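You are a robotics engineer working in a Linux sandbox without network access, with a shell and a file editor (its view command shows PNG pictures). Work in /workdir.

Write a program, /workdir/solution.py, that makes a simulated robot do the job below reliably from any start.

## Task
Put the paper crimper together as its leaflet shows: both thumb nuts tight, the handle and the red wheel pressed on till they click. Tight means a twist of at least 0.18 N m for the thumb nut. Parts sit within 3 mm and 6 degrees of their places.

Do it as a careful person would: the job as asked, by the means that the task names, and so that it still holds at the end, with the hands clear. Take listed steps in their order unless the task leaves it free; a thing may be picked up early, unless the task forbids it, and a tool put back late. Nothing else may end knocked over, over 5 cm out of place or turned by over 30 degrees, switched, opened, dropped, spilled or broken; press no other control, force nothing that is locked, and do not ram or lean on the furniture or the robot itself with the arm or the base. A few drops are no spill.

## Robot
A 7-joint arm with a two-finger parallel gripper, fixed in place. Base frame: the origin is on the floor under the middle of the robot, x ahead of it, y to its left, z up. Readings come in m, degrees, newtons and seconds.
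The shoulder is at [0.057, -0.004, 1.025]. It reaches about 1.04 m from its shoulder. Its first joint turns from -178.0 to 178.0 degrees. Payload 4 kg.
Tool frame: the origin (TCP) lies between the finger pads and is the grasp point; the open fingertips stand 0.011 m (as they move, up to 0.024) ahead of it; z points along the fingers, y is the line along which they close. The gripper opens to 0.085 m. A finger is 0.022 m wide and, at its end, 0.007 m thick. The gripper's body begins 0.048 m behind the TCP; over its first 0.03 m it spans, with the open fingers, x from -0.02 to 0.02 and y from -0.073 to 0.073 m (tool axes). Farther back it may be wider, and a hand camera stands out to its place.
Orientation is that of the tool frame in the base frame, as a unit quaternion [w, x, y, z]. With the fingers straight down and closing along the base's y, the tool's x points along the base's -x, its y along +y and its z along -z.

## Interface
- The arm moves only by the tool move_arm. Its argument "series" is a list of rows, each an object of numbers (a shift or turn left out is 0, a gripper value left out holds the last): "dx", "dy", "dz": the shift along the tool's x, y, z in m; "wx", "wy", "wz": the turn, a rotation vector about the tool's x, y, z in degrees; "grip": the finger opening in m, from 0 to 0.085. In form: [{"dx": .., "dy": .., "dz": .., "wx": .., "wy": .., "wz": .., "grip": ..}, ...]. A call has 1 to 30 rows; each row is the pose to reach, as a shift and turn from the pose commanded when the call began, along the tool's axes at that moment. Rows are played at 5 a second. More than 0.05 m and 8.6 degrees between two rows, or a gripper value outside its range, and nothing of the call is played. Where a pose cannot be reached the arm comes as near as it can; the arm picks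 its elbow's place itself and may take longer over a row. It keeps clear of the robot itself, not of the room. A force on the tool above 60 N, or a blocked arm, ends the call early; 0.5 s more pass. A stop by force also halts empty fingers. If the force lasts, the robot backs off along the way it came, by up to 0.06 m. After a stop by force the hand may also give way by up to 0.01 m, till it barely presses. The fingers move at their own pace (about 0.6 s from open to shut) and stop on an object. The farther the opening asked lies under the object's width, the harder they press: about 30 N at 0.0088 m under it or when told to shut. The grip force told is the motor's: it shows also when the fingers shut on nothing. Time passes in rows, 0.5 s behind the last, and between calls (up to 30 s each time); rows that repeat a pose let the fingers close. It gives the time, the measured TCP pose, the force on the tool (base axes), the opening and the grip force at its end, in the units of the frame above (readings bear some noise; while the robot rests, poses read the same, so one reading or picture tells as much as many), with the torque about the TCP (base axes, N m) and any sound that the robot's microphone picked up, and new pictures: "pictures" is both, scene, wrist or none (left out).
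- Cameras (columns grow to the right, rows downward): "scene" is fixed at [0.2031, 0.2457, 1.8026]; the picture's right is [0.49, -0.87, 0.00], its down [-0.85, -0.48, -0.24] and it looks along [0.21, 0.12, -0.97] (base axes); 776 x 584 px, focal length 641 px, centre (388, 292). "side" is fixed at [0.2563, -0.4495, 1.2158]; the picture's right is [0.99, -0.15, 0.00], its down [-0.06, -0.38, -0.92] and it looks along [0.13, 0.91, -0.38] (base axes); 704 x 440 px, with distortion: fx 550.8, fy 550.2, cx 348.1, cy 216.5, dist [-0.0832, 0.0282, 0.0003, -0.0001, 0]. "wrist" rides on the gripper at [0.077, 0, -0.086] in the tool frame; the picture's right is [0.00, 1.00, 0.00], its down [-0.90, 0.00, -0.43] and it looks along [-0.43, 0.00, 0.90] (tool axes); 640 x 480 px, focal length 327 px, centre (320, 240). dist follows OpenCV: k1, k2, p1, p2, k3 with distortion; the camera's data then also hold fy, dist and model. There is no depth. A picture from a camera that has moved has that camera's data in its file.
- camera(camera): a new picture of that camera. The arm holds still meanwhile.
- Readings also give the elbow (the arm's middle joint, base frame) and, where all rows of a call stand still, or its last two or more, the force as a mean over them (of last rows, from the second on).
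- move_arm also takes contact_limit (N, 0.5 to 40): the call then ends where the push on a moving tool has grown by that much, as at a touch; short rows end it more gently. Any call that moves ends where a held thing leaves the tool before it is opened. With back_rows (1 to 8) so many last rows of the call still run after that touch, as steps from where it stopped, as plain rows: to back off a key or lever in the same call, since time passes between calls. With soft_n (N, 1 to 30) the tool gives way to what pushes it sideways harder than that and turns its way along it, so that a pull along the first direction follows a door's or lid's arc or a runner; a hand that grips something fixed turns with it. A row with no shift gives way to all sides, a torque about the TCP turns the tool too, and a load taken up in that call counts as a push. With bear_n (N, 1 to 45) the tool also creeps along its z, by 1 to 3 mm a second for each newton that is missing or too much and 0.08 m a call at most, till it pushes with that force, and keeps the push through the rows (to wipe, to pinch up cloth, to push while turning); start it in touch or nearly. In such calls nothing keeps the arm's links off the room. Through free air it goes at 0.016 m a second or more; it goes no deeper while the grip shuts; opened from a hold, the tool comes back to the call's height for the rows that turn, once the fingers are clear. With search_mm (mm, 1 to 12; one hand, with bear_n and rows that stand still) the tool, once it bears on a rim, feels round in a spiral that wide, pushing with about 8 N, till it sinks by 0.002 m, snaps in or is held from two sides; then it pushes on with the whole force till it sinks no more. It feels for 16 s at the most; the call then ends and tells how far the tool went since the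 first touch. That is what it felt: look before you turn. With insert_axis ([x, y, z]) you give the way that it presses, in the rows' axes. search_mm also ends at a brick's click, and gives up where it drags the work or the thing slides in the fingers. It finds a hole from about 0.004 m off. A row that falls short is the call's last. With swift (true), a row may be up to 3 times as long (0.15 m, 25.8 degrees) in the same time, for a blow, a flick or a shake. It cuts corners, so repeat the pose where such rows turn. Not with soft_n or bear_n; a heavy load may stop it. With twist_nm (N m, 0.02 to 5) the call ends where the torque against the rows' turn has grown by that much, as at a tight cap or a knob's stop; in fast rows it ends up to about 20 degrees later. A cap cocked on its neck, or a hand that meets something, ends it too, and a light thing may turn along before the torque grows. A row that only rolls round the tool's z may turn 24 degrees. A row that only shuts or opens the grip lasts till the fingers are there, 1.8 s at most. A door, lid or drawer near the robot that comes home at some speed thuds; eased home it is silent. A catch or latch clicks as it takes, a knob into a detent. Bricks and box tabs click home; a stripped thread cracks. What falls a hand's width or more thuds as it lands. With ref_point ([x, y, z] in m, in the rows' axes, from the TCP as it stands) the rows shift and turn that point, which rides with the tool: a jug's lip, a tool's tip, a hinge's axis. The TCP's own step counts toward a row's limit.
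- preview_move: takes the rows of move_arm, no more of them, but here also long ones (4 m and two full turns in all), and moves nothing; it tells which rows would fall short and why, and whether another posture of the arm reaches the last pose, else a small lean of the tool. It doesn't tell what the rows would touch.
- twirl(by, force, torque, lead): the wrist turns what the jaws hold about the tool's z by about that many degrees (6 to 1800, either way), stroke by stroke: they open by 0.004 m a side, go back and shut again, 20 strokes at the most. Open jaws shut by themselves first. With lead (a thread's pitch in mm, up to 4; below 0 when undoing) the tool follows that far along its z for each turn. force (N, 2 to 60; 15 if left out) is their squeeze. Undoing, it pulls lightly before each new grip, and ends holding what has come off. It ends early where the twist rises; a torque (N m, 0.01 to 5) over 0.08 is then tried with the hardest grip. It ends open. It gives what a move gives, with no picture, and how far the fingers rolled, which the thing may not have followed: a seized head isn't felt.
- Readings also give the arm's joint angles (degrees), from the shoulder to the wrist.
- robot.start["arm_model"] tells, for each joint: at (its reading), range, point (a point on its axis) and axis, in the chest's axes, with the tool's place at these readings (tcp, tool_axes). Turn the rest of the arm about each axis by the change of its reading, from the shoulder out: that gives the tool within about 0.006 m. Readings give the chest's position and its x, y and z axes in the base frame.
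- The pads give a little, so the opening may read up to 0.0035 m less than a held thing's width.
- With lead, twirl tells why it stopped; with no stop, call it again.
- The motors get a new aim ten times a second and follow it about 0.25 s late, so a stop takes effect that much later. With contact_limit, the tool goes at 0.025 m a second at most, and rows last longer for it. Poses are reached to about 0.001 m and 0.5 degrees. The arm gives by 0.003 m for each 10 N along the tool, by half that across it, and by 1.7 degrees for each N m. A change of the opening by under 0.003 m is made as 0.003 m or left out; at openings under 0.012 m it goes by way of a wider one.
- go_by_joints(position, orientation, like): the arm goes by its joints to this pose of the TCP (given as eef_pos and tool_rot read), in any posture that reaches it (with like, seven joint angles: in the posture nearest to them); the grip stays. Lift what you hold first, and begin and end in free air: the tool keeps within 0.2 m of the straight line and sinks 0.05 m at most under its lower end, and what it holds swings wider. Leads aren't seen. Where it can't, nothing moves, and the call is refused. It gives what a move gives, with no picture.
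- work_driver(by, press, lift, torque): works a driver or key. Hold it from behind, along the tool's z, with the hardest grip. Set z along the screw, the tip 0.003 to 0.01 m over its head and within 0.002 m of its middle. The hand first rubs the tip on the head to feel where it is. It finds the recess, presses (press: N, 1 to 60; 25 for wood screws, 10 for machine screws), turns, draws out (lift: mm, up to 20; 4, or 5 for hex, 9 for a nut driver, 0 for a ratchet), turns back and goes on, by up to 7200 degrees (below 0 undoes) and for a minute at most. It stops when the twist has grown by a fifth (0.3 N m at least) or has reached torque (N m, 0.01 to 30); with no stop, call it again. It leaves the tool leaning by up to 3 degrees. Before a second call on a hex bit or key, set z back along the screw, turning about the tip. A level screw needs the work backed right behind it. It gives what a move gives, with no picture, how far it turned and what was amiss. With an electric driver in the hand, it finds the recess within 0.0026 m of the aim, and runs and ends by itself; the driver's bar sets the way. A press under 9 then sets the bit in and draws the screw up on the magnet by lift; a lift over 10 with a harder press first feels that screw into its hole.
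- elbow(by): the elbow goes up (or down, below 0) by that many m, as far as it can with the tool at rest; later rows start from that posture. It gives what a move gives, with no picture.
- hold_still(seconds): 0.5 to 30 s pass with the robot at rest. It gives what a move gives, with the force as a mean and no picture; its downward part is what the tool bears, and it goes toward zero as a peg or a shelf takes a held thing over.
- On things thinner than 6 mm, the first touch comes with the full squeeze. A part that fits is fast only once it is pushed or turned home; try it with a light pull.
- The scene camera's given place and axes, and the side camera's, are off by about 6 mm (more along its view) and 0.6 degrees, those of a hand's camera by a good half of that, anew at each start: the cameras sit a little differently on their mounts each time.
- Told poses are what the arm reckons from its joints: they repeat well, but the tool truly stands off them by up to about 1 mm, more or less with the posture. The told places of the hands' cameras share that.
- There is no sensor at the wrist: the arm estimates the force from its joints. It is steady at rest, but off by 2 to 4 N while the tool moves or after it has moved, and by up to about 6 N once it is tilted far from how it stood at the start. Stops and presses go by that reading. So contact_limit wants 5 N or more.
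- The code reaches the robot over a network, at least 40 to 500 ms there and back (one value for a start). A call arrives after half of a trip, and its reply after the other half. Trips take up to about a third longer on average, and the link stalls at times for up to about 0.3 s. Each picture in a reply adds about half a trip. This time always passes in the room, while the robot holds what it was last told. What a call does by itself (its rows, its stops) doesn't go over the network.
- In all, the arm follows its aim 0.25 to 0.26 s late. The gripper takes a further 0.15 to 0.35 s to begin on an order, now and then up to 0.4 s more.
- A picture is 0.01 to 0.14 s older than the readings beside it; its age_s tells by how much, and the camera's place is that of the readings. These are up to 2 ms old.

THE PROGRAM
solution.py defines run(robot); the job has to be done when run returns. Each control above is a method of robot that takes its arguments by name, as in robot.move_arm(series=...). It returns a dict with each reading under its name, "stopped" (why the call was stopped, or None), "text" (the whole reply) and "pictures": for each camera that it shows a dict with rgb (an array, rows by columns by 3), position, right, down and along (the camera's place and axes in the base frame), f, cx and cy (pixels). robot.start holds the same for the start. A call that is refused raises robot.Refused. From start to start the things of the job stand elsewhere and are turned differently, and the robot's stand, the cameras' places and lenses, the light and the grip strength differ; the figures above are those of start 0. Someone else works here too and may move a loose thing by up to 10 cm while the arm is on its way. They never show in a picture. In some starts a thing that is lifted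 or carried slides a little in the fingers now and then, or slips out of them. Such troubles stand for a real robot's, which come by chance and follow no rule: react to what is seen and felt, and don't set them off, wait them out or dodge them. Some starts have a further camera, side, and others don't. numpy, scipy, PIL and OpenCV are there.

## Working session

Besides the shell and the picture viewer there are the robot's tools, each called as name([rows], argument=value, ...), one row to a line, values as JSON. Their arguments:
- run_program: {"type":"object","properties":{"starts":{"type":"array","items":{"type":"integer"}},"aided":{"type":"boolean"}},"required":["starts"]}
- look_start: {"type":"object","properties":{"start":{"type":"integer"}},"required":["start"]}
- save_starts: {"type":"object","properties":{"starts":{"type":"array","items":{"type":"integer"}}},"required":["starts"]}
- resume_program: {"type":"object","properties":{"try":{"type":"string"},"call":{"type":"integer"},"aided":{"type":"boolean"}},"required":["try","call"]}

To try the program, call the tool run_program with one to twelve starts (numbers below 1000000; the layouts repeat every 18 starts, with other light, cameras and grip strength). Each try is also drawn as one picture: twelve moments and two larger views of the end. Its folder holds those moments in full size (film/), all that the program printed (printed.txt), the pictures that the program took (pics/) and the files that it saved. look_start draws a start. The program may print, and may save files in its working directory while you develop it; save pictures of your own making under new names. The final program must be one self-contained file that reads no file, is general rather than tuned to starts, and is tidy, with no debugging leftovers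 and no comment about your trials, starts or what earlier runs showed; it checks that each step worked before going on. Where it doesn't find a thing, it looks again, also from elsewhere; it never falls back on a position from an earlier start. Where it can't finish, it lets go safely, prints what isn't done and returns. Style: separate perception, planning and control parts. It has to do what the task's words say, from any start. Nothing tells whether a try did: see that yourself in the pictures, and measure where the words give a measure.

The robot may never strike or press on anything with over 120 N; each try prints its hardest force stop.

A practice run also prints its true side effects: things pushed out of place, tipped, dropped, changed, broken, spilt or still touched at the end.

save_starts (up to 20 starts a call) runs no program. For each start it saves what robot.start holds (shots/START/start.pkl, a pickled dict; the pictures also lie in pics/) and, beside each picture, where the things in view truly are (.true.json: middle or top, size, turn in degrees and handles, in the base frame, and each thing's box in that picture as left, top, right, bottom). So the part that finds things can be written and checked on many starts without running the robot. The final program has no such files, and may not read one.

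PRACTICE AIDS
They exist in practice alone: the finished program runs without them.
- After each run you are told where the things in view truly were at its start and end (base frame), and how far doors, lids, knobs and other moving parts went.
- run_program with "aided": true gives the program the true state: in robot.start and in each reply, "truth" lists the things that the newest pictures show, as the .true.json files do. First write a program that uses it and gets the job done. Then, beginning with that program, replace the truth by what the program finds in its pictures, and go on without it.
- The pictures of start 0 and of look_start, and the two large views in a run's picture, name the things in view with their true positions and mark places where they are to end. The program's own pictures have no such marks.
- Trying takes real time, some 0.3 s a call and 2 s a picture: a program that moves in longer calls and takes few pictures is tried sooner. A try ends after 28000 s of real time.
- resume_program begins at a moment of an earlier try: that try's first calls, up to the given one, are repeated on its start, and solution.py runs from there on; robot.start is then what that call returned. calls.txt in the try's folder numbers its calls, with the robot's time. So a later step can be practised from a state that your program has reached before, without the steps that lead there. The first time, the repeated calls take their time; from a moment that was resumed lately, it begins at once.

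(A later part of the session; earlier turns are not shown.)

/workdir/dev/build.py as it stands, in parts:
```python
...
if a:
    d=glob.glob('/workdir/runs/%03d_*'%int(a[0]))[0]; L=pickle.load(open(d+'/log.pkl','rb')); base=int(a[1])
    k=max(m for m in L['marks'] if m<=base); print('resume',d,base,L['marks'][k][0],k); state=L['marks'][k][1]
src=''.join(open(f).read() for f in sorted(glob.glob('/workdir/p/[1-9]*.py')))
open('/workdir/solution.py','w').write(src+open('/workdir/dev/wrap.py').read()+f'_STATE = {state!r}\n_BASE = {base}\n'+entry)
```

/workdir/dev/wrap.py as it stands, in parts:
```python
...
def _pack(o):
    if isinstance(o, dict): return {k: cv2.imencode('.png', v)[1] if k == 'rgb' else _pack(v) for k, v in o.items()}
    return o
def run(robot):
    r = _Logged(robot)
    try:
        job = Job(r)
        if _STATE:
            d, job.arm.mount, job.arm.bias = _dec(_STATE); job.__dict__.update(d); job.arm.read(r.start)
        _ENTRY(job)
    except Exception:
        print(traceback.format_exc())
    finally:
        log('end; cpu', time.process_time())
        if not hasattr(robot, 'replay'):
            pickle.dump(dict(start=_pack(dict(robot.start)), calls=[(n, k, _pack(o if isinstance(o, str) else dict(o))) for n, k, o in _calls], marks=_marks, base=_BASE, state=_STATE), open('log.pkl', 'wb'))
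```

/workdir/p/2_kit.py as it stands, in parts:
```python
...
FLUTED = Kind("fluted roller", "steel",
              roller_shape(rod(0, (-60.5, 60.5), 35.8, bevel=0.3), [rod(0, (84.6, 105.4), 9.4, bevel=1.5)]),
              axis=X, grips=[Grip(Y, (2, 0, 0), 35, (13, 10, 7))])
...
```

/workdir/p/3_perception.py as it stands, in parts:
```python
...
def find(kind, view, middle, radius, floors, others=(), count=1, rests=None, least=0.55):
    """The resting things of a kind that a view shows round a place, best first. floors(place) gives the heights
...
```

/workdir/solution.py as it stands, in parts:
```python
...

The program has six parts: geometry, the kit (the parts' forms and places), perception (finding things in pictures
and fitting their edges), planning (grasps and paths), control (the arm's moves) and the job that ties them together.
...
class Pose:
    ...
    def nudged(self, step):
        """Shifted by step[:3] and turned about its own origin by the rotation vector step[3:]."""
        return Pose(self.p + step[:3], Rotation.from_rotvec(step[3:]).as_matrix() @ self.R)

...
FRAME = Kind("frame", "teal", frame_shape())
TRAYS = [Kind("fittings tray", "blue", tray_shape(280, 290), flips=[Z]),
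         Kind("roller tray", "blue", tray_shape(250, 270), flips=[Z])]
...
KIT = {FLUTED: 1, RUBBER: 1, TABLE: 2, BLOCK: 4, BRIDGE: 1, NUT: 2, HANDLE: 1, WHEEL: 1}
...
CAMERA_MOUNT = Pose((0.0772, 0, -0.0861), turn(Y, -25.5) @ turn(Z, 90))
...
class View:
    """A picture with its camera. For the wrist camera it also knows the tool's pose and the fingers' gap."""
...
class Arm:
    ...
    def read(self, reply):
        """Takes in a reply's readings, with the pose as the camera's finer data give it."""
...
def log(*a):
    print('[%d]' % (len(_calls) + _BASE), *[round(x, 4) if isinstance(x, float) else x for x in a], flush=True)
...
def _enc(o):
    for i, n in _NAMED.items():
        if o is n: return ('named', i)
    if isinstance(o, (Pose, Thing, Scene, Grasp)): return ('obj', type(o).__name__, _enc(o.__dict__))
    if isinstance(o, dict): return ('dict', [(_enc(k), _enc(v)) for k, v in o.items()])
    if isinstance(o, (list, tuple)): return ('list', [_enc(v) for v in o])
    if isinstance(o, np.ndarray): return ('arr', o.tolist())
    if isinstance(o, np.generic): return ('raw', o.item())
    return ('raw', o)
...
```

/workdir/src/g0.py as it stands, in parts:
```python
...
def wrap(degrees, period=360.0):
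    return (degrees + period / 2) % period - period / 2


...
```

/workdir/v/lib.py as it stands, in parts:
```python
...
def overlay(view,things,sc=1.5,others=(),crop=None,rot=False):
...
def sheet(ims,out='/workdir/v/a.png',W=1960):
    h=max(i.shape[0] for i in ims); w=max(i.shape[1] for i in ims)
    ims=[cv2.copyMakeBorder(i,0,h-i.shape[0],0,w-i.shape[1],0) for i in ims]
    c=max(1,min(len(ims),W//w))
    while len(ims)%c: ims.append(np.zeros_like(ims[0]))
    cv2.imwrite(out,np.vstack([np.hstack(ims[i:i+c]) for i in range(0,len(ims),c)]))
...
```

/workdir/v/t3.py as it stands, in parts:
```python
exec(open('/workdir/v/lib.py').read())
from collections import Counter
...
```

```bash
cd /workdir; grep -v "^chest\|^elbow\|^joints allow\|^ft_torque\|^tool_rot" runs/007_start0/printed.txt | cut -c1-260
```

```text
[1] travel [ 47.2  45.4  -7.2  54.4   5.1  80.6 -88.7] [ 50.42  44.93   0.    54.71  -0.    80.36 -86.32] (0.001603737240362715, 0.33560515852927814)
[2] travel [ 47.4  53.6 -23.   40.2  18.5  88.7  -8.1] [54.48 51.71  0.   41.08 -0.   87.21 -0.37] (0.0009099181039901153, 0.3411407066441971)
[3] travel [ 42.1  50.6 -41.8  53.7  31.2  84.9  69.6] [58.19 44.87  0.   54.8   0.   80.34 85.91] (0.00103081662620746, 0.16852705142158916)
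[3] frame [409.44 495.46 742.5 ] -45.0314 mount [-3.83 -0.24  3.8   1.34 -4.63 -4.44]
[4] travel [ 22.3  47.8 -33.9  52.1  24.3  85.8  56.5] [35.54 43.98  0.   52.78  0.   83.24 69.46] (0.0014996192615786145, 0.21787092854082626)
[5] travel [ 67.6  55.2 -53.5  45.2  41.2  93.1 107.7] [ 84.19  47.2    0.    46.45   0.    86.36 125.81] (0.0008064273788860966, 0.28121642162428084)
[5] frame [409.51 495.5  808.  ] -45 1.0
[5] fittings tray [593.1  253.07 746.44] 135 0.73
[5] roller tray [185.7  661.05 746.06] 130 0.6
[5] feed table [618.34 383.76 753.53] 133 0.97
[5] feed table [568.28 310.89 753.44] 135 0.86
[5] bearing block [488.56 263.99 754.02] 34 0.94
[5] bearing block [477.78 213.47 753.98] 128 0.89
[5] bearing block [554.06 248.65 753.93] 141 0.88
[5] bearing block [397.8  324.61 750.03] 156 0.58
[5] thumb nut [537.04 168.19 751.97] 2 0.97
[5] thumb nut [565.05 102.81 751.95] 11 0.92
[5] carrying handle [615.7  189.32 761.78] 135 0.97
[5] turning wheel [676.19 240.26 756.8 ] 13 1.0
[5] fluted roller [202.28 677.68 761.66] 130 0.61
[5] rubber roller [250.76 731.12 762.1 ] 131 0.75
[5] bridge plate [187.97 589.13 760.9 ] 134 0.73
[5] ===== fluted roller 37.5 [67.6, 55.2, -53.5, 45.2, 41.2, 93.1, 107.7]
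[6] travel [ 68.9  67.9 -35.9  34.9  33.4  83.5  41.2] [77.6  64.    0.   36.54  0.01 79.47 52.26] (0.0008997942219890147, 0.4027970967604256)
[6] hover fluted roller [191.22 689.55 761.32] 0.5992 0.0162 0.8222
[7] travel [ 70.8  69.2 -35.9  31.5  33.3  84.4  42.2] [78.68 66.27  0.   31.53 -0.01 82.2  52.  ] (0.0011904538909632994, 0.20583497302338027)
[7] hover fluted roller [202.26 676.81 761.46] 0.5886 0.0169 1.0118
[8] travel [ 68.1  67.9 -38.1  35.8  35.3  83.   42.2] [77.58 63.88  0.   36.84  0.03 79.3  54.11] (0.0009747283739524207, 0.17563093327471432)
[8] hover fluted roller [190.33 689.63 761.79] 0.6057 0.0175 0.3555
[9] travel [ 70.5  69.5 -37.7  31.4  35.2  84.9  42.4] [78.74 66.22  0.   31.56 -0.04 82.2  52.62] (0.0009980929575047395, 0.26215151227993694)
[9] hover fluted roller [191.43 689.23 761.38] 0.628 0.0012 0.0421
[11] down -0.0002 [-0.62 -0.82  0.8  -0.34 -0.11 -6.5 ] 0.4345
[13] load [ 0.57 -0.1  -1.38] [ 0.28  1.53 -0.16] 0.5549
[13] closed 0.0352 29.5 [ 1.2 -0.9 -1.6]
[14] ===== fluted roller held 64.1 [70.3, 70.9, -36.4, 33.5, 34.6, 81.6, 41.6]
[15] travel [  52.8   38.5   -3.5   84.1    4.6   42.8 -103. ] [  55.23   38.21    0.     84.4     1.56   42.7  -101.23] (0.0013521505189641957, 0.18393520741352015)
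[15] load [ 0.87  0.24 -1.35] [ 0.1   1.64 -0.43] 0.6458
[15] align [409.17 494.96 742.43] -44.9756 0.7065 [ -0.93  -1.1  -14.18] 0.4485 [-0.2  2.1 -4.3]
[16] load [ 0.99  0.46 -0.92] [-0.11  1.16 -0.54] 0.6396
[16] align [409.21 494.88 741.98] -44.8484 0.7851 [-0.    0.85  0.22] 0.465 [ 1.3  1.8 -3.9]
[17] load [ 1.4   0.35 -1.57] [ 0.04  1.61 -0.59] 0.6437
[17] align [408.89 495.17 741.85] -44.7838 0.8058 [ 0.2  -0.09 -1.65] 0.5158 [ 0.6  1.2 -4.1]
[18] load [ 1.56  0.33 -1.64] [ 0.18  1.52 -0.56] 0.6645
[18] align [409.48 495.01 741.87] -44.827 0.7393 [-0.   -0.32  0.4 ] 0.4523 [ 0.8  0.3 -3.9]
[20] entry 0.0004 [-0.3 -1.7 -3.1] None
[21] seat 0.0011 [-2.9 -2.6 -0.6] None 
[23] ===== back feed table 92.2 [53.8, 37.6, -2.0, 83.9, 3.3, 43.6, -102.2]
[24] travel [ 23.9  51.2 -25.   69.1  21.1  64.2  -5. ] [36.36 48.4   0.   69.73  0.12 61.86  8.67] (0.0012910904224230622, 0.558154196829931)
[24] hover feed table [567.91 311.58 755.37] 0.8308 0.0021 0.1572
[26] down -0.0004 [ 0.06  0.34  0.36 -0.14  1.13 -0.35] 0.9899
[28] load [ 0.5  -0.06 -0.07] [ 0.32  0.21 -0.06] 0.9455
[28] closed 0.0141 30.2 [ 0.8 -1.2 -0.2]
[29] ===== back feed table held 107.9 [25.1, 53.2, -23.5, 70.0, 21.8, 61.4, -5.4]
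[30] travel [ 51.   61.6 -23.5  42.3  21.2  79.4 -21.8] [ 58.32  59.4    0.    43.47   0.17  77.38 -13.25] (0.000712515893996414, 0.18789988580737849)
[30] load [ 0.47 -0.01 -0.13] [ 0.38  0.18 -0.11] 0.9089
[30] align [410.16 496.3  742.22] -44.9925 0.7348 [  0.67   1.23 -14.18] 0.26 [ 1.   2.1 -2.2]
[31] load [ 0.46  0.02 -0.09] [ 0.38  0.27 -0.11] 0.919
[31] align [410.04 496.38 742.55] -45.0015 0.7643 [-0.08  0.23  0.31] 0.2246 [ 1.6 -0.5 -1.3]
[32] entry 0.0003 [ 1.9 -0.6 -0.9] None
[33] seat 0.0001 [-0.8  0.9  0.8] None 
[35] ===== front feed table 121.7 [51.4, 61.5, -23.1, 40.4, 20.6, 81.1, -21.3]
[36] travel [ 16.2  52.8 -25.6  67.6  22.3  49.4   0.5] [28.52 49.55  0.   68.95 -4.85 47.03 17.11] (0.0018771695005440326, 0.1941395862055311)
[36] hover feed table [616.71 383.38 754.64] 0.9456 0.002 0.4036
[38] down -0.0001 [ 0.24 -0.11  0.62  1.74  0.92 -1.02] 0.9595
[40] load [-0.36 -0.31  0.69] [ 0.14 -0.17  0.11] 0.9119
[40] closed 0.0141 29.9 [ 2.6  1.2 -1.2]
[41] ===== front feed table held 136.2 [16.3, 54.3, -24.5, 69.8, 22.3, 45.4, -0.2]
[42] travel [ 37.1  35.7 -21.7  98.6  25.9  35.3 -27.9] [51.7  33.41  0.   99.54  3.52 32.08 -9.34] (0.00042934346328988665, 0.2555651623719769)
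[42] load [ 0.86  0.01 -0.33] [-0.32 -0.29 -0.32] 0.9209
[42] align [409.12 495.29 742.28] -44.9928 0.8141 [ -1.48  -1.79 -16.24] 0.6043 [1.8 0.6 0.2]
[43] load [ 0.96  0.05 -0.57] [-0.47 -0.35 -0.34] 0.9158
[43] align [409.17 495.11 742.2 ] -45.0144 0.7852 [-0.43 -0.27 -0.38] 0.3904 [ 2.4  0.7 -1.1]
[44] load [ 0.93  0.05 -0.54] [-0.45 -0.36 -0.3 ] 0.8975
[44] align [408.89 495.52 742.2 ] -45.0139 0.7454 [ 0.28  0.22 -0.21] 0.4161 [ 3.  -0.7 -1.7]
[45] load [ 0.85  0.06 -0.4 ] [-0.37 -0.3  -0.22] 0.9096
[45] align [409.09 495.01 741.91] -44.9911 0.7939 [0.22 0.27 0.1 ] 0.6457 [ 2.  -1.6 -0.6]
[47] entry 0.0004 [ 1.3  1.6 -1. ] None
[48] seat 0.0007 [1.3 1.  2.1] None 
[50] ===== lower left bearing block 156.2 [36.3, 34.4, -22.0, 99.6, 25.0, 34.5, -27.4]
[51] travel [ 11.1  37.6 -24.5  97.2  19.6  49.7  -6.1] [27.1  34.67  0.   98.38  0.06 46.95 10.75] (0.0003624133259497236, 0.24002156040815043)
[51] hover bearing block [477.73 214.41 754.18] 0.6315 0.001 0.7265
[53] down -0.0006 [-0.26 -0.56  0.12 -1.44  0.05 -1.04] 0.7967
[55] load [-0.14 -0.19  0.4 ] [-0.39 -0.38  0.08] 0.8796
[55] closed 0.02 29.8 [ 0.4 -0.2 -2.1]
[56] ===== lower left bearing block held 172.8 [12.4, 39.9, -22.6, 99.4, 21.0, 44.6, -7.1]
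[57] travel [ 51.1  51.6 -24.5  56.3  18.8  75.3 -26.5] [ 61.34  49.34   0.    56.8   -0.31  73.55 -16.17] (0.002153165369831534, 0.45978401649804734)
[57] load [ 0.81 -0.15 -1.06] [ 0.58 -1.03 -0.45] 0.8658
[57] align [409.89 496.19 742.08] -44.9565 0.7208 [  1.16   1.02 -17.04] 1.7971 [ 0.8 -1.4 -0.4]
[58] load [ 0.72 -0.12 -0.86] [ 0.29 -1.12 -0.72] 0.8764
[58] align [409.65 495.91 742.19] -45.0379 0.811 [-0.74  0.6  -0.18] 0.4355 [-0.1 -0.6 -0.2]
[59] load [ 0.52 -0.14 -0.61] [ 0.52 -0.92 -0.79] 0.916
[59] align [409.41 495.53 742.21] -44.8105 0.8258 [ 0.33 -0.15  0.26] 0.3004 [ 2.1 -0.7 -2.3]
[60] load [ 0.58 -0.15 -0.68] [ 0.56 -1.12 -0.71] 0.9054
[60] align [409.46 495.56 742.23] -44.8265 0.8501 [ 0.28 -0.23  0.31] 0.1266 [ 2.1 -0.6 -2.3]
[62] entry 0.0026 [-2.4 -3.3  1.6] None
[63] seat -0.0032 [0.  0.8 0.2] None 
[65] ===== lower right bearing block 195.9 [51.9, 50.8, -24.3, 55.8, 20.1, 76.3, -28.3]
[66] travel [ 12.2  47.2 -26.8  78.3  22.7  59.8   8.1] [26.75 43.65  0.   79.74  0.07 56.59 24.07] (0.0020693418962572678, 0.22993103072262286)
[66] hover bearing block [553.14 248.71 754.23] 0.846 0.001 0.8661
[68] down 0.0001 [-0.04  0.03  0.41 -0.89  0.1  -3.23] 0.8367
[69] load [ 0.36 -0.09 -0.43] [-0.33 -1.03 -0.51] 0.8438
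[69] closed 0.0203 29.8 [ 0.5 -0.6  1.6]
[70] ===== lower right bearing block held 211.5 [12.8, 49.1, -25.5, 80.4, 23.4, 55.7, 7.8]
[71] travel [ 35.3  47.7 -25.7  65.   19.3  70.3 -14.8] [47.63 45.18  0.   65.37 -0.34 68.5  -2.84] (0.001441965632311212, 0.3841915595942257)
[71] load [ 1.12 -0.02 -1.71] [-0.12 -1.35 -0.54] 0.8662
[71] align [409.61 495.95 742.57] -45.058 0.8433 [  0.26   0.31 -16.01] 0.8002 [-0.1 -3.6 -1.3]
[72] load [ 1.11 -0.04 -1.71] [ 0.15 -1.42 -0.46] 0.8383
[72] align [409.62 495.99 742.55] -45.0856 0.7662 [-0.61  0.63  0.04] 0.3032 [ 1.9 -0.9 -0.5]
[73] load [ 1.23 -0.08 -1.89] [ 0.3  -1.45 -0.31] 0.8556
[73] align [409.54 495.7  742.47] -45.266 0.7643 [ 0.09 -0.89 -0.21] 0.4164 [ 1.5 -1.5 -2.1]
[74] load [ 1.19 -0.09 -1.86] [ 0.56 -1.37 -0.21] 0.8529
[74] align [409.52 495.71 742.39] -45.1308 0.7792 [-0.04  0.83 -0.36] 0.3617 [ 1.  -0.6 -0.9]
[76] entry 0.0003 [ 2.1 -0.8 -0.6] None
[77] seat -0.0013 [2.1 2.9 1. ] None 
[79] ===== rubber roller 234.3 [36.8, 46.3, -24.0, 64.8, 19.2, 71.0, -15.7]
[80] travel [ 70.8  67.3 -32.6  37.   42.2  71.   38.3] [79.3  64.5   0.   36.84 10.01 67.09 48.82] (0.0014671760899800418, 0.1585542204951181)
[80] hover rubber roller [248.27 729.38 763.68] 0.8549 0.0034 0.2415
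[82] down 0.0002 [ 0.15 -0.34  1.09  2.54  1.69  1.25] 0.7685
[84] load [ 0.7  -0.02 -0.91] [ 0.05  0.37 -0.27] 0.7596
[84] closed 0.0355 29.5 [ 1.  -0.9 -1.6]
[85] ===== rubber roller held 249.4 [70.2, 68.4, -33.1, 40.0, 43.7, 67.7, 36.1]
[86] travel [ 37.7  54.5 -41.6  60.2  34.1  76.6  60.4] [54.97 47.79  0.   62.25  0.43 70.04 79.48] (0.002171816202377588, 0.2318645402817701)
[86] load [ 0.7  -0.02 -0.9 ] [-0.05  0.36 -0.25] 0.8211
[86] align [409.07 495.02 741.84] -45.647 0.801 [ -2.81  -0.97 -16.28] 0.5243 [ 0.1  1.2 -2.8]
[87] load [ 0.66 -0.01 -0.86] [-0.14  0.34 -0.27] 0.7949
[87] align [409.37 495.69 741.67] -45.3436 0.7445 [ 0.77  0.12 -0.77] 0.504 [ 2.3 -1.8 -2.3]
[88] load [ 0.67 -0.03 -0.86] [-0.32  0.34 -0.23] 0.79
[88] align [409.03 495.8  741.38] -45.0061 0.7752 [ 0.    0.62 -0.2 ] 0.1912 [ 1.1 -0.7 -2.2]
[89] load [ 0.66 -0.04 -0.84] [-0.6   0.33 -0.22] 0.7829
[89] align [409.53 495.87 741.19] -44.9712 0.8035 [ 0.57 -0.13  0.7 ] 0.4121 [ 1.2  0.1 -2.3]
[91] entry -0.0007 [-0.7  1.1 -2.8] None
[92] seat 0.0027 [ 0.  -3.4  4.3] None 
[94] ===== upper left bearing block 271.9 [38.3, 53.9, -41.0, 59.5, 33.2, 77.6, 61.3]
[95] travel [ 34.3  38.    4.6  91.2  -3.4  51.2 -85.1] [ 31.64  38.19   0.    91.12   0.02  50.7  -87.84] (0.0020874039224317398, 0.4743327850685876)
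[95] hover bearing block [488.36 265.81 754.21] 0.9126 0.0018 1.123
[97] down -0.0005 [-0.29 -0.03  0.46  0.68 -0.18  4.2 ] 0.7704
[99] load [ 0.16 -0.17  0.18] [-0.33 -1.54 -0.45] 0.8954
[99] closed 0.02 30.2 [ 0.9 -0.3 -0.8]
[100] ===== upper left bearing block held 289.9 [34.5, 40.7, 4.4, 92.7, -3.7, 46.5, -83.5]
[101] travel [ 53.   50.  -19.8  58.7  16.3  72.2 -26.3] [ 61.66  48.32   0.    59.11   0.25  71.01 -17.16] (0.0009856865497973831, 0.26548272661551026)
[101] load [ 0.71 -0.15 -0.57] [ 0.49  2.05 -0.63] 0.851
[101] align [409.41 495.91 741.26] -44.6242 0.7638 [  0.16   1.37 -15.17] 3.739 [ 1.3 -0.1 -1.6]
[102] load [ 1.05  0.04 -1.  ] [-0.27  2.19 -0.02] 0.7596
[102] align [409.54 495.62 741.31] -44.8924 0.7258 [ 0.35 -1.14  0.01] 0.9718 [ 2.   0.4 -1.7]
[103] load [ 1.04  0.1  -1.04] [-0.29  2.01  0.17] 0.7461
[103] align [409.44 495.55 741.38] -44.896 0.6907 [-0.37  0.51 -0.56] 0.2915 [ 2.5  0.5 -0.6]
[104] load [ 0.84  0.13 -0.75] [0.27 2.02 0.35] 0.7639
[104] align [409.5  495.5  741.47] -45.0063 0.7209 [ 0.21 -0.06  0.57] 0.7542 [ 1.7  0.  -0.9]
[106] entry -0.0002 [ 0.5  0.2 -1.5] None
[107] seat -0.0006 [-1.   2.3 -0.6] None 
[109] ===== upper right bearing block 311.1 [53.9, 52.4, -19.5, 50.7, 15.2, 81.0, -23.9]
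[110] travel [  55.5   35.6   18.2   99.2  -14.3   47.3 -144.3] [  43.9    34.97    0.     98.74    0.07   46.27 -157.71] (0.0017763247016409174, 0.2199385031262335)
[110] hover bearing block [399.1  326.12 750.42] 0.8688 0.002 1.1409
[112] down 0.0003 [  0.21   0.01   0.25  -0.75  -0.41 -39.02] 0.8092
[113] load [ 0.3  -0.01  0.12] [0.56 1.98 0.21] 0.7988
[113] closed 0.0203 29.7 [ 1.  -0.3 -0.6]
[114] ===== upper right bearing block held 327.1 [54.5, 38.5, 16.5, 100.1, -14.8, 43.5, -143.5]
[115] travel [ 38.5  49.3 -21.2  60.3  16.7  74.9 -12.5] [48.   47.65  0.   60.46  0.38 73.93 -2.91] (0.0008142481456269863, 0.2910983794792742)
[115] load [ 1.23 -0.04 -1.11] [ 0.32 -0.67  0.61] 0.8189
[115] align [409.86 495.52 741.47] -45.2533 0.7798 [ -1.34  -0.59 -15.97] 2.3621 [ 0.9  0.4 -0.8]
[116] load [ 1.38 -0.08 -1.37] [ 0.56 -0.84  0.4 ] 0.8456
[116] align [409.77 495.35 741.47] -45.3292 0.7677 [-0.43 -0.62 -0.77] 0.7446 [ 2.6 -1.4 -2.5]
[117] load [ 1.51 -0.08 -1.54] [ 0.48 -0.81  0.18] 0.8655
[117] align [409.77 495.65 741.42] -45.3523 0.7776 [0.21 0.5  0.14] 0.3091 [ 0.8  0.9 -0.9]
[118] load [ 1.46 -0.08 -1.48] [ 0.56 -0.87  0.44] 0.8441
[118] align [409.88 495.57 741.45] -45.3398 0.7554 [0.45 0.42 1.02] 0.573 [1.5 1.8 0. ]
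[120] entry 0.0 [-0.3  1.6  0.3] None
[121] seat -0.0012 [ 2.   1.9 -0.1] None 
[123] ===== bridge plate 349.9 [38.3, 46.2, -20.9, 64.0, 16.7, 71.6, -13.1]
[124] travel [ 60.4  56.4 -38.9  65.8  34.1  68.8  35.4] [77.79 50.28  0.   67.17  0.1  62.51 55.87] (0.0010613573890555584, 0.20032521625148056)
[124] hover bridge plate [187.13 588.96 762.17] 0.9464 0.0015 0.1423
[126] down 0.0001 [-0.24 -0.02  0.63 -1.05 -1.94 -0.55] 0.9355
[127] load [ 0.32 -0.02  1.13] [ 0.02 -0.17 -0.14] 0.9094
[127] closed 0.0541 30.2 [0.4 2.3 1.6]
[128] ===== bridge plate held 363.4 [60.6, 58.3, -38.3, 67.9, 35.9, 65.1, 33.7]
[129] travel [ 37.5  53.7 -42.4  58.8  33.4  78.5  60.9] [54.67 46.8   0.   60.86 -0.15 72.29 79.89] (0.0014176659535347625, 0.41335633504992414)
[129] load [ 0.19 -0.04  1.05] [ 0.13 -0.1  -0.21] 0.9004
[129] align [410.41 494.71 741.14] -44.964 0.0 [ -0.44  -1.57 -14.59] 0.6798 [ 0.9 -0.2 -3.1]
[130] load [ 0.23 -0.04  1.06] [ 0.12 -0.11 -0.21] 0.9135
[130] align [410.46 495.2  740.87] -44.8703 0.0 [-0.12  0.78  0.39] 0.0547 [ 2.6  2.  -2.9]
[131] load [ 0.2  -0.04  1.07] [ 0.14 -0.11 -0.21] 0.9041
[131] align [410.07 494.96 740.8 ] -44.9122 0.0 [ 0.43 -0.28 -0.18] 0.0595 [ 2.4  2.3 -2.7]
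[132] load [ 0.2  -0.04  1.09] [ 0.16 -0.13 -0.21] 0.9069
[132] align [410.07 494.96 740.77] -44.9024 0.0 [ 0.44 -0.31 -0.29] 0.0863 [ 2.3  2.3 -2.7]
[134] entry -0.0005 [-0.1 -0.8 -1.9] None
[135] seat 0.0021 [-2.  -1.9  4.2] None 
[137] ===== left thumb nut 383.9 [37.5, 52.6, -42.1, 59.0, 32.9, 78.8, 61.7]
[138] travel [ 10.4  40.1 -14.6  90.4  12.3  51.  -12.4] [19.43 38.87  0.   90.87  0.01 50.26 -2.39] (0.0007431672317476087, 0.20877699594996477)
[138] hover thumb nut [536.32 170.25 752.54] 0.7187 0.0023 0.0455
[140] down -0.0002 [  -0.17    0.06    0.87   -0.11    0.23 -322.35] 0.6965
[142] load [ 1.42 -0.06 -1.19] [-0.1   1.55 -0.  ] 0.7627
[142] closed 0.0259 29.9 [ 1.3  0.8 -0.3]
[143] ===== left thumb nut held 399.9 [14.4, 41.9, -8.1, 91.8, 7.4, 46.7, -27.2]
[144] travel [ 52.   50.1 -23.7  57.1  18.3  78.1 -11.9] [61.86 47.45  0.   57.98 -0.15 76.12 -1.72] (0.0031562691432082033, 0.6151459408802136)
[144] load [ 1.25 -0.08 -0.99] [-0.25  1.27  0.  ] 0.8733
[144] align [410.69 495.   741.02] -44.6938 0.7543 [  2.08   0.35 -12.15] 0.9437 [ 0.8 -0.3 -1.3]
[145] load [ 1.39 -0.06 -1.14] [-0.25  1.34 -0.  ] 0.8866
[145] align [410.8  495.36 741.14] -44.4155 0.7316 [-0.61 -0.26 -0.48] 0.4228 [ 1.1 -1.   0.5]
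[146] load [ 1.36 -0.07 -1.11] [-0.21  1.42 -0.  ] 0.8769
[146] align [410.7  495.5  741.19] -44.355 0.6902 [-0.35  0.26 -0.02] 0.5344 [ 1.  -0.8 -1.2]
[147] load [ 1.34 -0.07 -1.08] [-0.24  1.35  0.01] 0.8787
[147] align [410.85 495.77 741.2 ] -44.2399 0.708 [-0.12  0.31  0.05] 0.232 [ 1.2 -0.8 -1.5]
[148] entry 0.0069 [2.1 0.6 1.2] stopped in row 7: the force on the tool changed by as much as was asked; the commanded pose now lies on the row's line, as far along as the tool got
[150] STOP twirl the grip shut on nothing
[150] clock: 457.0
eef_pos: [0.3461, 0.5355, 0.9008]
contact_force: [0.4, 0.3, 1.2]
mean force: [0.31, 0.25, 3.0]
opening: 0.0
grasp_force: 24.3
joint angles: [53.1, 50.3, -20.5, 58.3, 16.1, 75.4, 2.5]
fingers rolled: 388.0
strokes: 4
stopped: the grip shut on nothing
[152] STOP twirl the jaws are shut, and hold nothing
[152] clock: 460.1
eef_pos: [0.3461, 0.5355, 0.9008]
contact_force: [0.3, 0.2, 0.8]
mean force: [0.37, 0.18, 0.9]
opening: 0.0
grasp_force: 23.7
joint angles: [53.1, 50.3, -20.5, 58.3, 16.1, 75.4, 2.5]
fingers rolled: 0.0
strokes: 0
stopped: the jaws are shut, and hold nothing
[154] STOP twirl the jaws are shut, and hold nothing
[154] clock: 463.2
eef_pos: [0.3461, 0.5355, 0.9008]
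contact_force: [0.3, 0.2, 0.9]
mean force: [0.34, 0.17, 0.88]
opening: 0.0
grasp_force: 24.8
joint angles: [53.1, 50.3, -20.5, 58.3, 16.1, 75.4, 2.5]
fingers rolled: 0.0
strokes: 0
stopped: the jaws are shut, and hold nothing
[156] STOP twirl the jaws are shut, and hold nothing
[156] clock: 466.2
eef_pos: [0.3461, 0.5355, 0.9008]
contact_force: [0.4, 0.2, 0.9]
mean force: [0.34, 0.18, 0.89]
opening: 0.0
grasp_force: 24.3
joint angles: [53.1, 50.3, -20.5, 58.3, 16.1, 75.4, 2.5]
fingers rolled: 0.0
strokes: 0
stopped: the jaws are shut, and hold nothing
[158] STOP twirl the jaws are shut, and hold nothing
[158] clock: 469.4
eef_pos: [0.3461, 0.5355, 0.9008]
contact_force: [0.3, 0.2, 0.8]
mean force: [0.36, 0.17, 0.88]
opening: 0.0
grasp_force: 24.5
joint angles: [53.1, 50.3, -20.5, 58.3, 16.1, 75.4, 2.5]
fingers rolled: 0.0
strokes: 0
stopped: the jaws are shut, and hold nothing
[161] ===== right thumb nut 473.7 [53.5, 48.4, -20.7, 53.6, 15.4, 81.8, 3.3]
[162] travel [  3.8  40.8 -12.3  88.2  10.   51.9  21.3] [11.51 39.89  0.   88.75  0.01 51.37 29.1 ] (0.0007574965945935203, 0.17494906433916294)
[162] hover thumb nut [563.61 106.1  752.32] 0.7864 0.0036 0.0384
[164] down 0.0004 [  -0.12   -0.4     0.92   -0.4     0.66 -156.26] 0.691
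[166] load [ 0.06 -0.15  0.25] [0.54 0.31 0.06] 0.7875
[166] closed 0.0269 30.0 [ 2.7 -3.6  2.1]
[167] ===== right thumb nut held 488.6 [6.2, 43.1, -9.0, 89.5, 8.3, 48.2, 13.3]
[168] travel [ 43.   49.  -11.4  55.5   9.6  76.4  -7.2] [48.   48.39  0.   55.69  0.63 76.19 -2.32] (0.0003506480789805631, 0.24694483134914533)
[168] load [ 0.38 -0.06 -0.05] [ 0.57  0.75 -0.01] 0.8552
[168] align [410.11 495.97 741.2 ] -44.8247 0.7806 [ -0.96  -0.22 -15.54] 0.8762 [ 1.6 -0.5  0.4]
[169] load [ 0.53 -0.05 -0.25] [ 0.63  0.78 -0.1 ] 0.8613
[169] align [410.24 496.13 741.19] -44.9783 0.7885 [ 0.14  0.38 -0.33] 0.353 [ 0.7 -0.6  2.1]
[170] load [ 0.49 -0.04 -0.19] [ 0.58  0.75 -0.2 ] 0.8519
[170] align [410.14 496.02 741.2 ] -44.9552 0.7996 [-0.69 -0.32  0.49] 0.3876 [-0.3  0.5  1.1]
[171] load [ 0.57 -0.04 -0.29] [ 0.71  0.81 -0.26] 0.8449
[171] align [410.2 495.9 741.2] -44.9722 0.6859 [ 0.14 -0.06 -0.44] 0.337 [1.1 1.4 0.9]
[173] entry -0.0001 [-2.5 -1.2 -1. ] None
[175] clock: 567.8
eef_pos: [0.4753, 0.4558, 0.8907]
contact_force: [0.7, 0.1, 0.3]
mean force: [0.94, 0.09, 0.45]
opening: 0.0403
grasp_force: 0.0
joint angles: [59.9, 51.5, 28.4, 58.4, -21.7, 75.7, -160.3]
fingers rolled: 890.0
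strokes: 6
[177] clock: 628.1
eef_pos: [0.4754, 0.4556, 0.8885]
contact_force: [0.0, -0.2, 0.2]
mean force: [0.04, -0.19, 0.17]
opening: 0.0392
grasp_force: 0.2
joint angles: [59.4, 51.6, 28.3, 58.6, -22.6, 75.6, -159.8]
fingers rolled: 720.0
strokes: 5
[179] STOP twirl the twist at the wrist rose to the torque asked for
[179] clock: 693.2
eef_pos: [0.4752, 0.4553, 0.8877]
contact_force: [-0.7, 1.2, -1.4]
mean force: [-0.89, 1.26, -1.33]
opening: 0.0392
grasp_force: 0.1
joint angles: [42.2, 51.1, -13.3, 57.5, 11.3, 73.7, 10.5]
fingers rolled: 579.0
strokes: 6
stopped: the twist at the wrist rose to the torque asked for
[182] ===== carrying handle 697.6 [42.4, 49.1, -13.6, 53.0, 11.0, 79.9, 11.4]
[183] travel [13.9 48.7 -9.5 70.5  8.1 61.6 21.3] [18.85 47.94  0.   71.14  0.07 60.94 26.28] (0.0007653304022522127, 0.25561245844350994)
[183] hover carrying handle [612.71 192.59 762.18] 0.8702 0.0045 0.7894
[185] down -0.0002 [ 0.23  1.16  1.58 -0.94  0.28  0.02] 0.9131
[187] load [ 0.52 -0.07  0.67] [-0.26 -0.22 -0.23] 0.8442
[187] closed 0.0701 29.7 [ 1.6  0.9 -0.3]
[188] ===== carrying handle held 712.1 [14.5, 50.5, -9.0, 72.3, 8.1, 58.0, 19.8]
[189] travel [ 50.4  46.8  -9.1  60.3   6.9  72.9 -13.8] [54.67 46.23  0.   60.51 -0.22 72.98 -9.8 ] (0.0016141193580632893, 0.277120551081365)
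[189] load [ 0.57 -0.13  0.62] [-0.24 -0.55 -0.28] 0.8715
[189] align [410.03 495.44 741.27] -45.166 0.8429 [ -0.77  -0.69 -13.77] 0.2752 [ 2.1 -0.1 -0.1]
[190] load [ 0.54 -0.17  0.66] [-0.38 -0.38 -0.35] 0.8567
[190] align [410.06 495.47 741.25] -45.1725 0.8473 [ 0.19 -0.33 -0.09] 0.4225 [ 1.  -0.8 -0.8]
[191] load [ 0.52 -0.18  0.68] [-0.42 -0.31 -0.38] 0.8629
[191] align [410.21 495.49 741.29] -45.2808 0.8222 [-0.47  0.47 -0.12] 0.2815 [-0.2  0.9 -0.6]
[192] load [ 0.55 -0.18  0.65] [-0.4  -0.38 -0.41] 0.8516
[192] align [410.41 495.68 741.24] -45.2263 0.852 [-0.12 -0.58 -0.25] 0.5566 [ 1.  -0.2  0. ]
[194] entry 0.0002 [ 0.3 -0.9 -1.6] None
[195] seat 0.0025 [-0.2 -3.9 12.3] None clock: 728.3
eef_pos: [0.4108, 0.4947, 0.8903]
contact_force: [-0.2, -3.9, 12.3]
opening: 0.0701
grasp_force: 30.1
joint angles: [50.2, 47.9, -9.1, 62.9, 6.9, 69.1, -14.2]
[197] ===== red wheel 732.6 [50.2, 46.2, -9.2, 60.5, 6.6, 73.2, -14.0]
[198] travel [  51.7   69.6   33.3   47.4   13.8   75.3 -103.3] [  40.87   67.28    0.     46.9    44.09   81.79 -116.18] (0.0017356381701217644, 0.31771031563902313)
[198] hover turning wheel [672.94 244.67 756.87] 0.9974 0.0055 0.0124
[200] down -0.0 [ 0.11  0.1   1.08  0.12 -0.07  0.2 ] 0.9238
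[202] load [ 0.35 -0.09  0.53] [ 0.3  -3.58  0.3 ] 0.7537
[202] closed 0.0477 30.1 [ 1.1 -0.4  0.4]
[203] ===== red wheel held 747.5 [52.2, 71.9, 33.2, 47.8, 13.4, 73.4, -105.0]
[204] travel [ 18.1  66.7  -9.1  56.1 -30.6  76.9 -55.7] [ 22.06  66.2    0.    56.47 -38.29  79.3  -51.97] (0.002216748827752138, 0.354243033107809)
[204] load [ 0.25 -0.03  0.26] [ 0.74 -5.06  0.86] 0.713
[204] align [411.69 493.75 741.48] -45.2177 0.5944 [-10.45   8.41  -1.5 ] 1.9608 [ 0.8 -0.3 -0.8]
[205] load [ 0.27 -0.06  0.3 ] [ 1.05 -5.13  1.11] 0.7205
[205] align [412.65 493.57 741.87] -45.6484 0.7191 [ 0.82 -1.25 -0.05] 0.2124 [2.  0.7 0.4]
[206] load [ 0.23 -0.05  0.33] [ 1.25 -5.01  1.3 ] 0.6863
[206] align [412.63 493.5  742.05] -45.5999 0.7553 [0.11 0.22 0.86] 0.3414 [-0.1  0.1  0.5]
[207] load [ 0.28 -0.05  0.23] [ 1.46 -4.96  1.24] 0.738
[207] align [412.61 493.54 742.01] -45.6317 0.7147 [-0.22  0.23 -0.62] 0.4836 [ 0.8 -0.2 -0.1]
[209] entry -0.0006 [ 0.1  1.3 -0.3] None
[210] seat -0.0024 [ 3.2 -2.4 -2.2] None clock: 765.3
eef_pos: [0.4888, 0.4155, 0.7945]
contact_force: [3.2, -2.4, -2.2]
opening: 0.0477
grasp_force: 29.9
joint angles: [21.9, 64.4, -9.2, 60.5, -30.5, 72.8, -57.1]
[212] end; cpu 53.4238
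```

View /workdir/runs/007_start0/film.png

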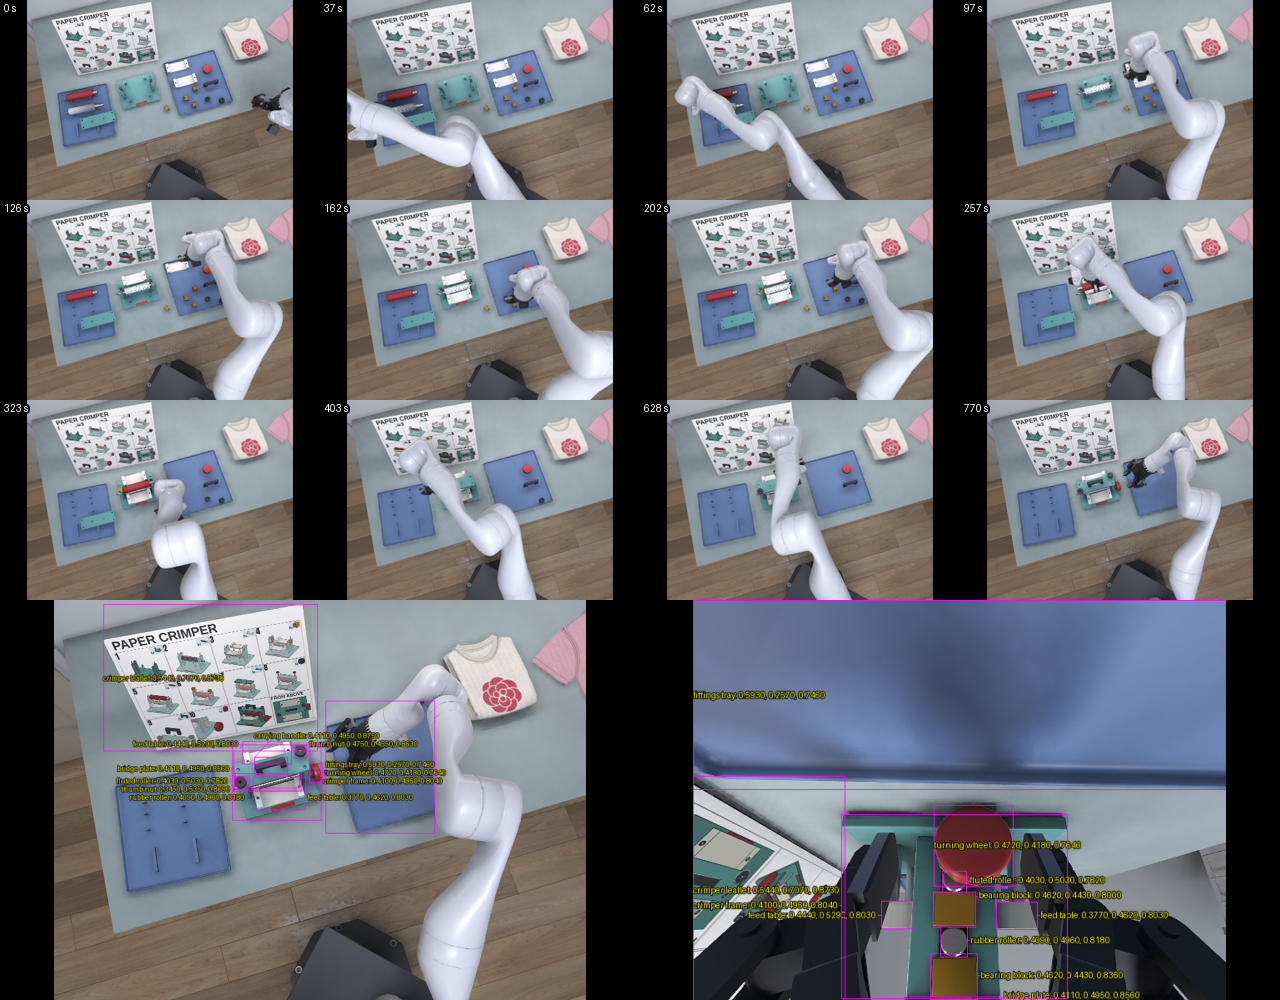

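```bash
cd /workdir && cat >> v/lib.py <<'E'
def _unpack(o):
    if isinstance(o,dict): return {k:cv2.imdecode(v,1) if k=='rgb' else _unpack(v) for k,v in o.items()}
    return o
def rundir(n): return glob.glob('/workdir/runs/%03d_*'%int(n))[0]
def load(n):
    L=pickle.load(open(rundir(n)+'/log.pkl','rb')); L['start']=_unpack(L['start'])
    L['calls']={i+1+L['base']:(a,b,_unpack(c)) for i,(a,b,c) in enumerate(L['calls'])}; L['calls'][L['base']]=('start',{},L['start']); return L
def gap_at(L,i):
    while 'opening' not in L['calls'][i][2]: i-=1
    return L['calls'][i][2]['opening']
def view_at(L,i,mount=CAMERA_MOUNT): return View(L['calls'][i][2]['pictures']['wrist'],mount,gap_at(L,i))
class Replay:
    replay=True
    class Refused(Exception): pass
    def __init__(s,L): s.L=L; s.start=L['start']; s.i=L['base']
    def __getattr__(s,name):
        def call(**kw):
            s.i+=1; n,k,o=s.L['calls'][s.i]
            assert n==name,(s.i,n,name)
            if isinstance(o,str): raise s.Refused(o)
            return o
        return call
def replay(n,upto=10**9,src=None,quiet=True):
    "runs the try's own program on its recorded replies; returns its namespace and the fits made"
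    L=load(n); G={'__name__':'sol'}; exec(src or open(rundir(n)+'/solution.py').read(),G); fits=[]; f0=G['fit']; R=Replay(L)
    def fit_(shape,start,views,*a,**k):
        if R.i>upto: raise SystemExit
        p=f0(shape,start,views,*a,**k)
        fr=sys._getframe(1); fits.append((R.i,fr.f_code.co_name,[q for q in [G['FRAME']]+G['TRAYS']+list(G['KIT']) if q.shape is shape][0].name,p.p,p.R)); return p
    G['fit']=fit_
    if quiet: G['log']=lambda *a:None
    try: G['run'](R)
    except SystemExit: pass
    return G,fits
KINDS={k.name:k for k in [FRAME]+TRAYS+list(KIT)}
def mount_of(n):
    for l in open(rundir(n)+'/printed.txt'):
        if ' mount [' in l: return CAMERA_MOUNT.nudged(np.array(l.split('mount [')[1].split(']')[0].split(),float)*1e-3)
E
cat > v/t5.py <<'E'
exec(open('/workdir/v/lib.py').read())
G,fits=replay(7); pickle.dump(fits,open('v/fits7.pkl','wb'))
L=load(7)
for i,(n,k,o) in sorted(L['calls'].items())[::4]:
    if 'eef_pos' in o and 'wrist' in (o.get('pictures') or {}):
        v=view_at(L,i); print(i,(v.tool.p-o['eef_pos'])*1e3,np.array(o['chest position'])*1e3,o['pictures']['wrist'].get('age_s'))
print(L['calls'][1][2]['pictures']['wrist'].keys())
E
time python3 v/t5.py
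```

```text
Traceback (most recent call last):
  File "/workdir/v/t5.py", line 2, in <module>
    G,fits=replay(7); pickle.dump(fits,open('v/fits7.pkl','wb'))
           ~~~~~~^^^
  File "<string>", line 51, in replay
  File "<string>", line 32, in load
FileNotFoundError: [Errno 2] No such file or directory: '/workdir/runs/007_start0/log.pkl'

real	0m0.638s
user	0m0.670s
sys	0m0.072s
```

```bash
cd /workdir && ls -la runs/006_start0 runs/007_start0 | head -40; ls runs/007_start0/pics | head -5; ls runs/007_start0/pics | wc -l; du -sh runs/*; cat runs/007_start0/pics/00[12]*.json; tail -5 runs/007_start0/printed.txt; df -h /workdir
```

```text
runs/006_start0:
total 1112
drwxr-xr-x 4 agent agent    4096 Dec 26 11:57 .
drwxr-xr-x 7 agent agent    4096 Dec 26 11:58 ..
-rw-r--r-- 1 agent agent      17 Jan  1  1970 calls.txt
drwxr-xr-x 2 agent agent    4096 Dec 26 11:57 film
-rw-r--r-- 1 agent agent 1041247 Jan  1  1970 film.png
drwxr-xr-x 2 agent agent    4096 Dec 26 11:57 pics
-rw-r--r-- 1 agent agent    1186 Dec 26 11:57 printed.txt
-rw-r--r-- 1 agent agent   68661 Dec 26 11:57 solution.py

runs/007_start0:
total 1440
drwxr-xr-x 4 agent agent    4096 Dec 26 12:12 .
drwxr-xr-x 7 agent agent    4096 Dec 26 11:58 ..
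-rw-r--r-- 1 agent agent    4276 Jan  1  1970 calls.txt
drwxr-xr-x 2 agent agent    4096 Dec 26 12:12 film
-rw-r--r-- 1 agent agent 1338783 Jan  1  1970 film.png
drwxr-xr-x 2 agent agent   12288 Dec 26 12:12 pics
-rw-r--r-- 1 agent agent   24970 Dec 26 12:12 printed.txt
-rw-r--r-- 1 agent agent   68907 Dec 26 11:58 solution.py
000_scene.json
000_scene.png
000_side.json
000_side.png
000_wrist.json
290
1.7M	runs/002_start9
14M	runs/003_start9
53M	runs/004_start5
6.2M	runs/006_start0
63M	runs/007_start0
{"position": [0.5085, 0.4236, 1.046], "right": [-0.5822, -0.813, 0.0026], "down": [-0.7326, 0.526, 0.432], "along": [-0.3526, 0.2497, -0.9018], "f": 327.2, "cx": 320.0, "cy": 240.0, "age_s": 0.046}elbow: [0.4139, 0.1359, 1.207]
joints allow a turn about the tool's z of: [130.0, -270.0]
chest position: [0.0003, -0.0002, 1.0248]
chest axes: [[1.0, 0.0, -0.0001], [0.0, 1.0, 0.0001], [0.0001, -0.0001, 1.0]]
[212] end; cpu 53.4238
Filesystem      Size  Used Avail Use% Mounted on
/dev/vda        252G  1.7G   80G   3% /
```

```bash
cd /workdir && ls runs/007_start0/pics | grep png | tr '\n' ' ' | cut -c1-600; echo; head -30 runs/007_start0/calls.txt | tr '\n' ';'
```

```text
000_scene.png 000_side.png 000_wrist.png 001_wrist.png 003_wrist.png 005_wrist.png 006_wrist.png 008_wrist.png 010_wrist.png 012_wrist.png 013_wrist.png 015_wrist.png 018_wrist.png 020_wrist.png 023_wrist.png 025_wrist.png 026_wrist.png 027_wrist.png 029_wrist.png 031_wrist.png 034_wrist.png 035_wrist.png 038_wrist.png 041_wrist.png 043_wrist.png 045_wrist.png 047_wrist.png 050_wrist.png 051_wrist.png 054_wrist.png 056_wrist.png 059_wrist.png 060_wrist.png 062_wrist.png 063_wrist.png 064_wrist.png 067_wrist.png 069_wrist.png 070_wrist.png 073_wrist.png 075_wrist.png 078_wrist.png 079_wrist.png

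1 10.2 s move_arm;2 15.5 s move_arm;3 19.8 s move_arm;4 22.9 s move_arm;5 37.5 s move_arm;6 44.5 s move_arm;7 47.7 s move_arm;8 50.8 s move_arm;9 54.2 s move_arm;10 56.5 s move_arm;11 58.6 s move_arm;12 60.0 s move_arm;13 61.8 s move_arm;14 64.1 s move_arm;15 70.3 s move_arm;16 72.6 s move_arm;17 74.7 s move_arm;18 76.7 s move_arm;19 78.8 s move_arm;20 81.6 s move_arm;21 87.3 s move_arm;22 89.7 s move_arm;23 92.2 s move_arm;24 97.4 s move_arm;25 100.4 s move_arm;26 102.3 s move_arm;27 103.7 s move_arm;28 105.6 s move_arm;29 107.9 s move_arm;30 111.3 s move_arm;
```

```bash
cd /workdir && python3 - <<'E'
s=open('dev/wrap.py').read()
s=s.replace("if not hasattr(robot, 'replay'):","if type(robot).__name__ != 'Replay':")
s=s.replace("cv2.imencode('.png', v)[1] if k == 'rgb'","int(v[::7, ::7].astype(int).sum()) if k == 'rgb'")
open('dev/wrap.py','w').write(s)
s=open('v/lib.py').read()
s=s.replace('''def _unpack(o):
    if isinstance(o,dict): return {k:cv2.imdecode(v,1) if k=='rgb' else _unpack(v) for k,v in o.items()}''','''_PICS={}
def _unpack(o):
    if isinstance(o,dict): return {k:_PICS.get(v) if k=='rgb' else _unpack(v) for k,v in o.items()}''')
s=s.replace("def load(n):\n","def load(n):\n    for f in glob.glob(rundir(n)+'/pics/*.png'):\n        im=cv2.imread(f)[:,:,::-1].copy(); _PICS[int(im[::7,::7].astype(int).sum())]=im\n")
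s+='''def picview(f,mount,gap):
    j=json.load(open(f[:-3]+'json')); j['rgb']=cv2.imread(f)[:,:,::-1].copy(); return View(j,mount,gap)
'''
open('v/lib.py','w').write(s)
E
cat > v/t5.py <<'E'
exec(open('/workdir/v/lib.py').read())
fs=sorted(glob.glob('runs/007_start0/pics/*wrist.png')); print(len(fs))
m=mount_of(7)
ims=[]
for i,gap,c in ((5,.085,0),(6,.053,0),(7,.053,0),(10,.053,0),(11,.035,0),(13,.035,0)):
    v=picview(fs[i],m,gap)
    t=find(FLUTED,v,np.array([.203,.676,.762]),.04,lambda p:[.744],least=.3) if i<12 else []
    ims.append(overlay(v,t,1.5,rot=True))
sheet(ims)
E
python3 v/t5.py
```

```text
143
```

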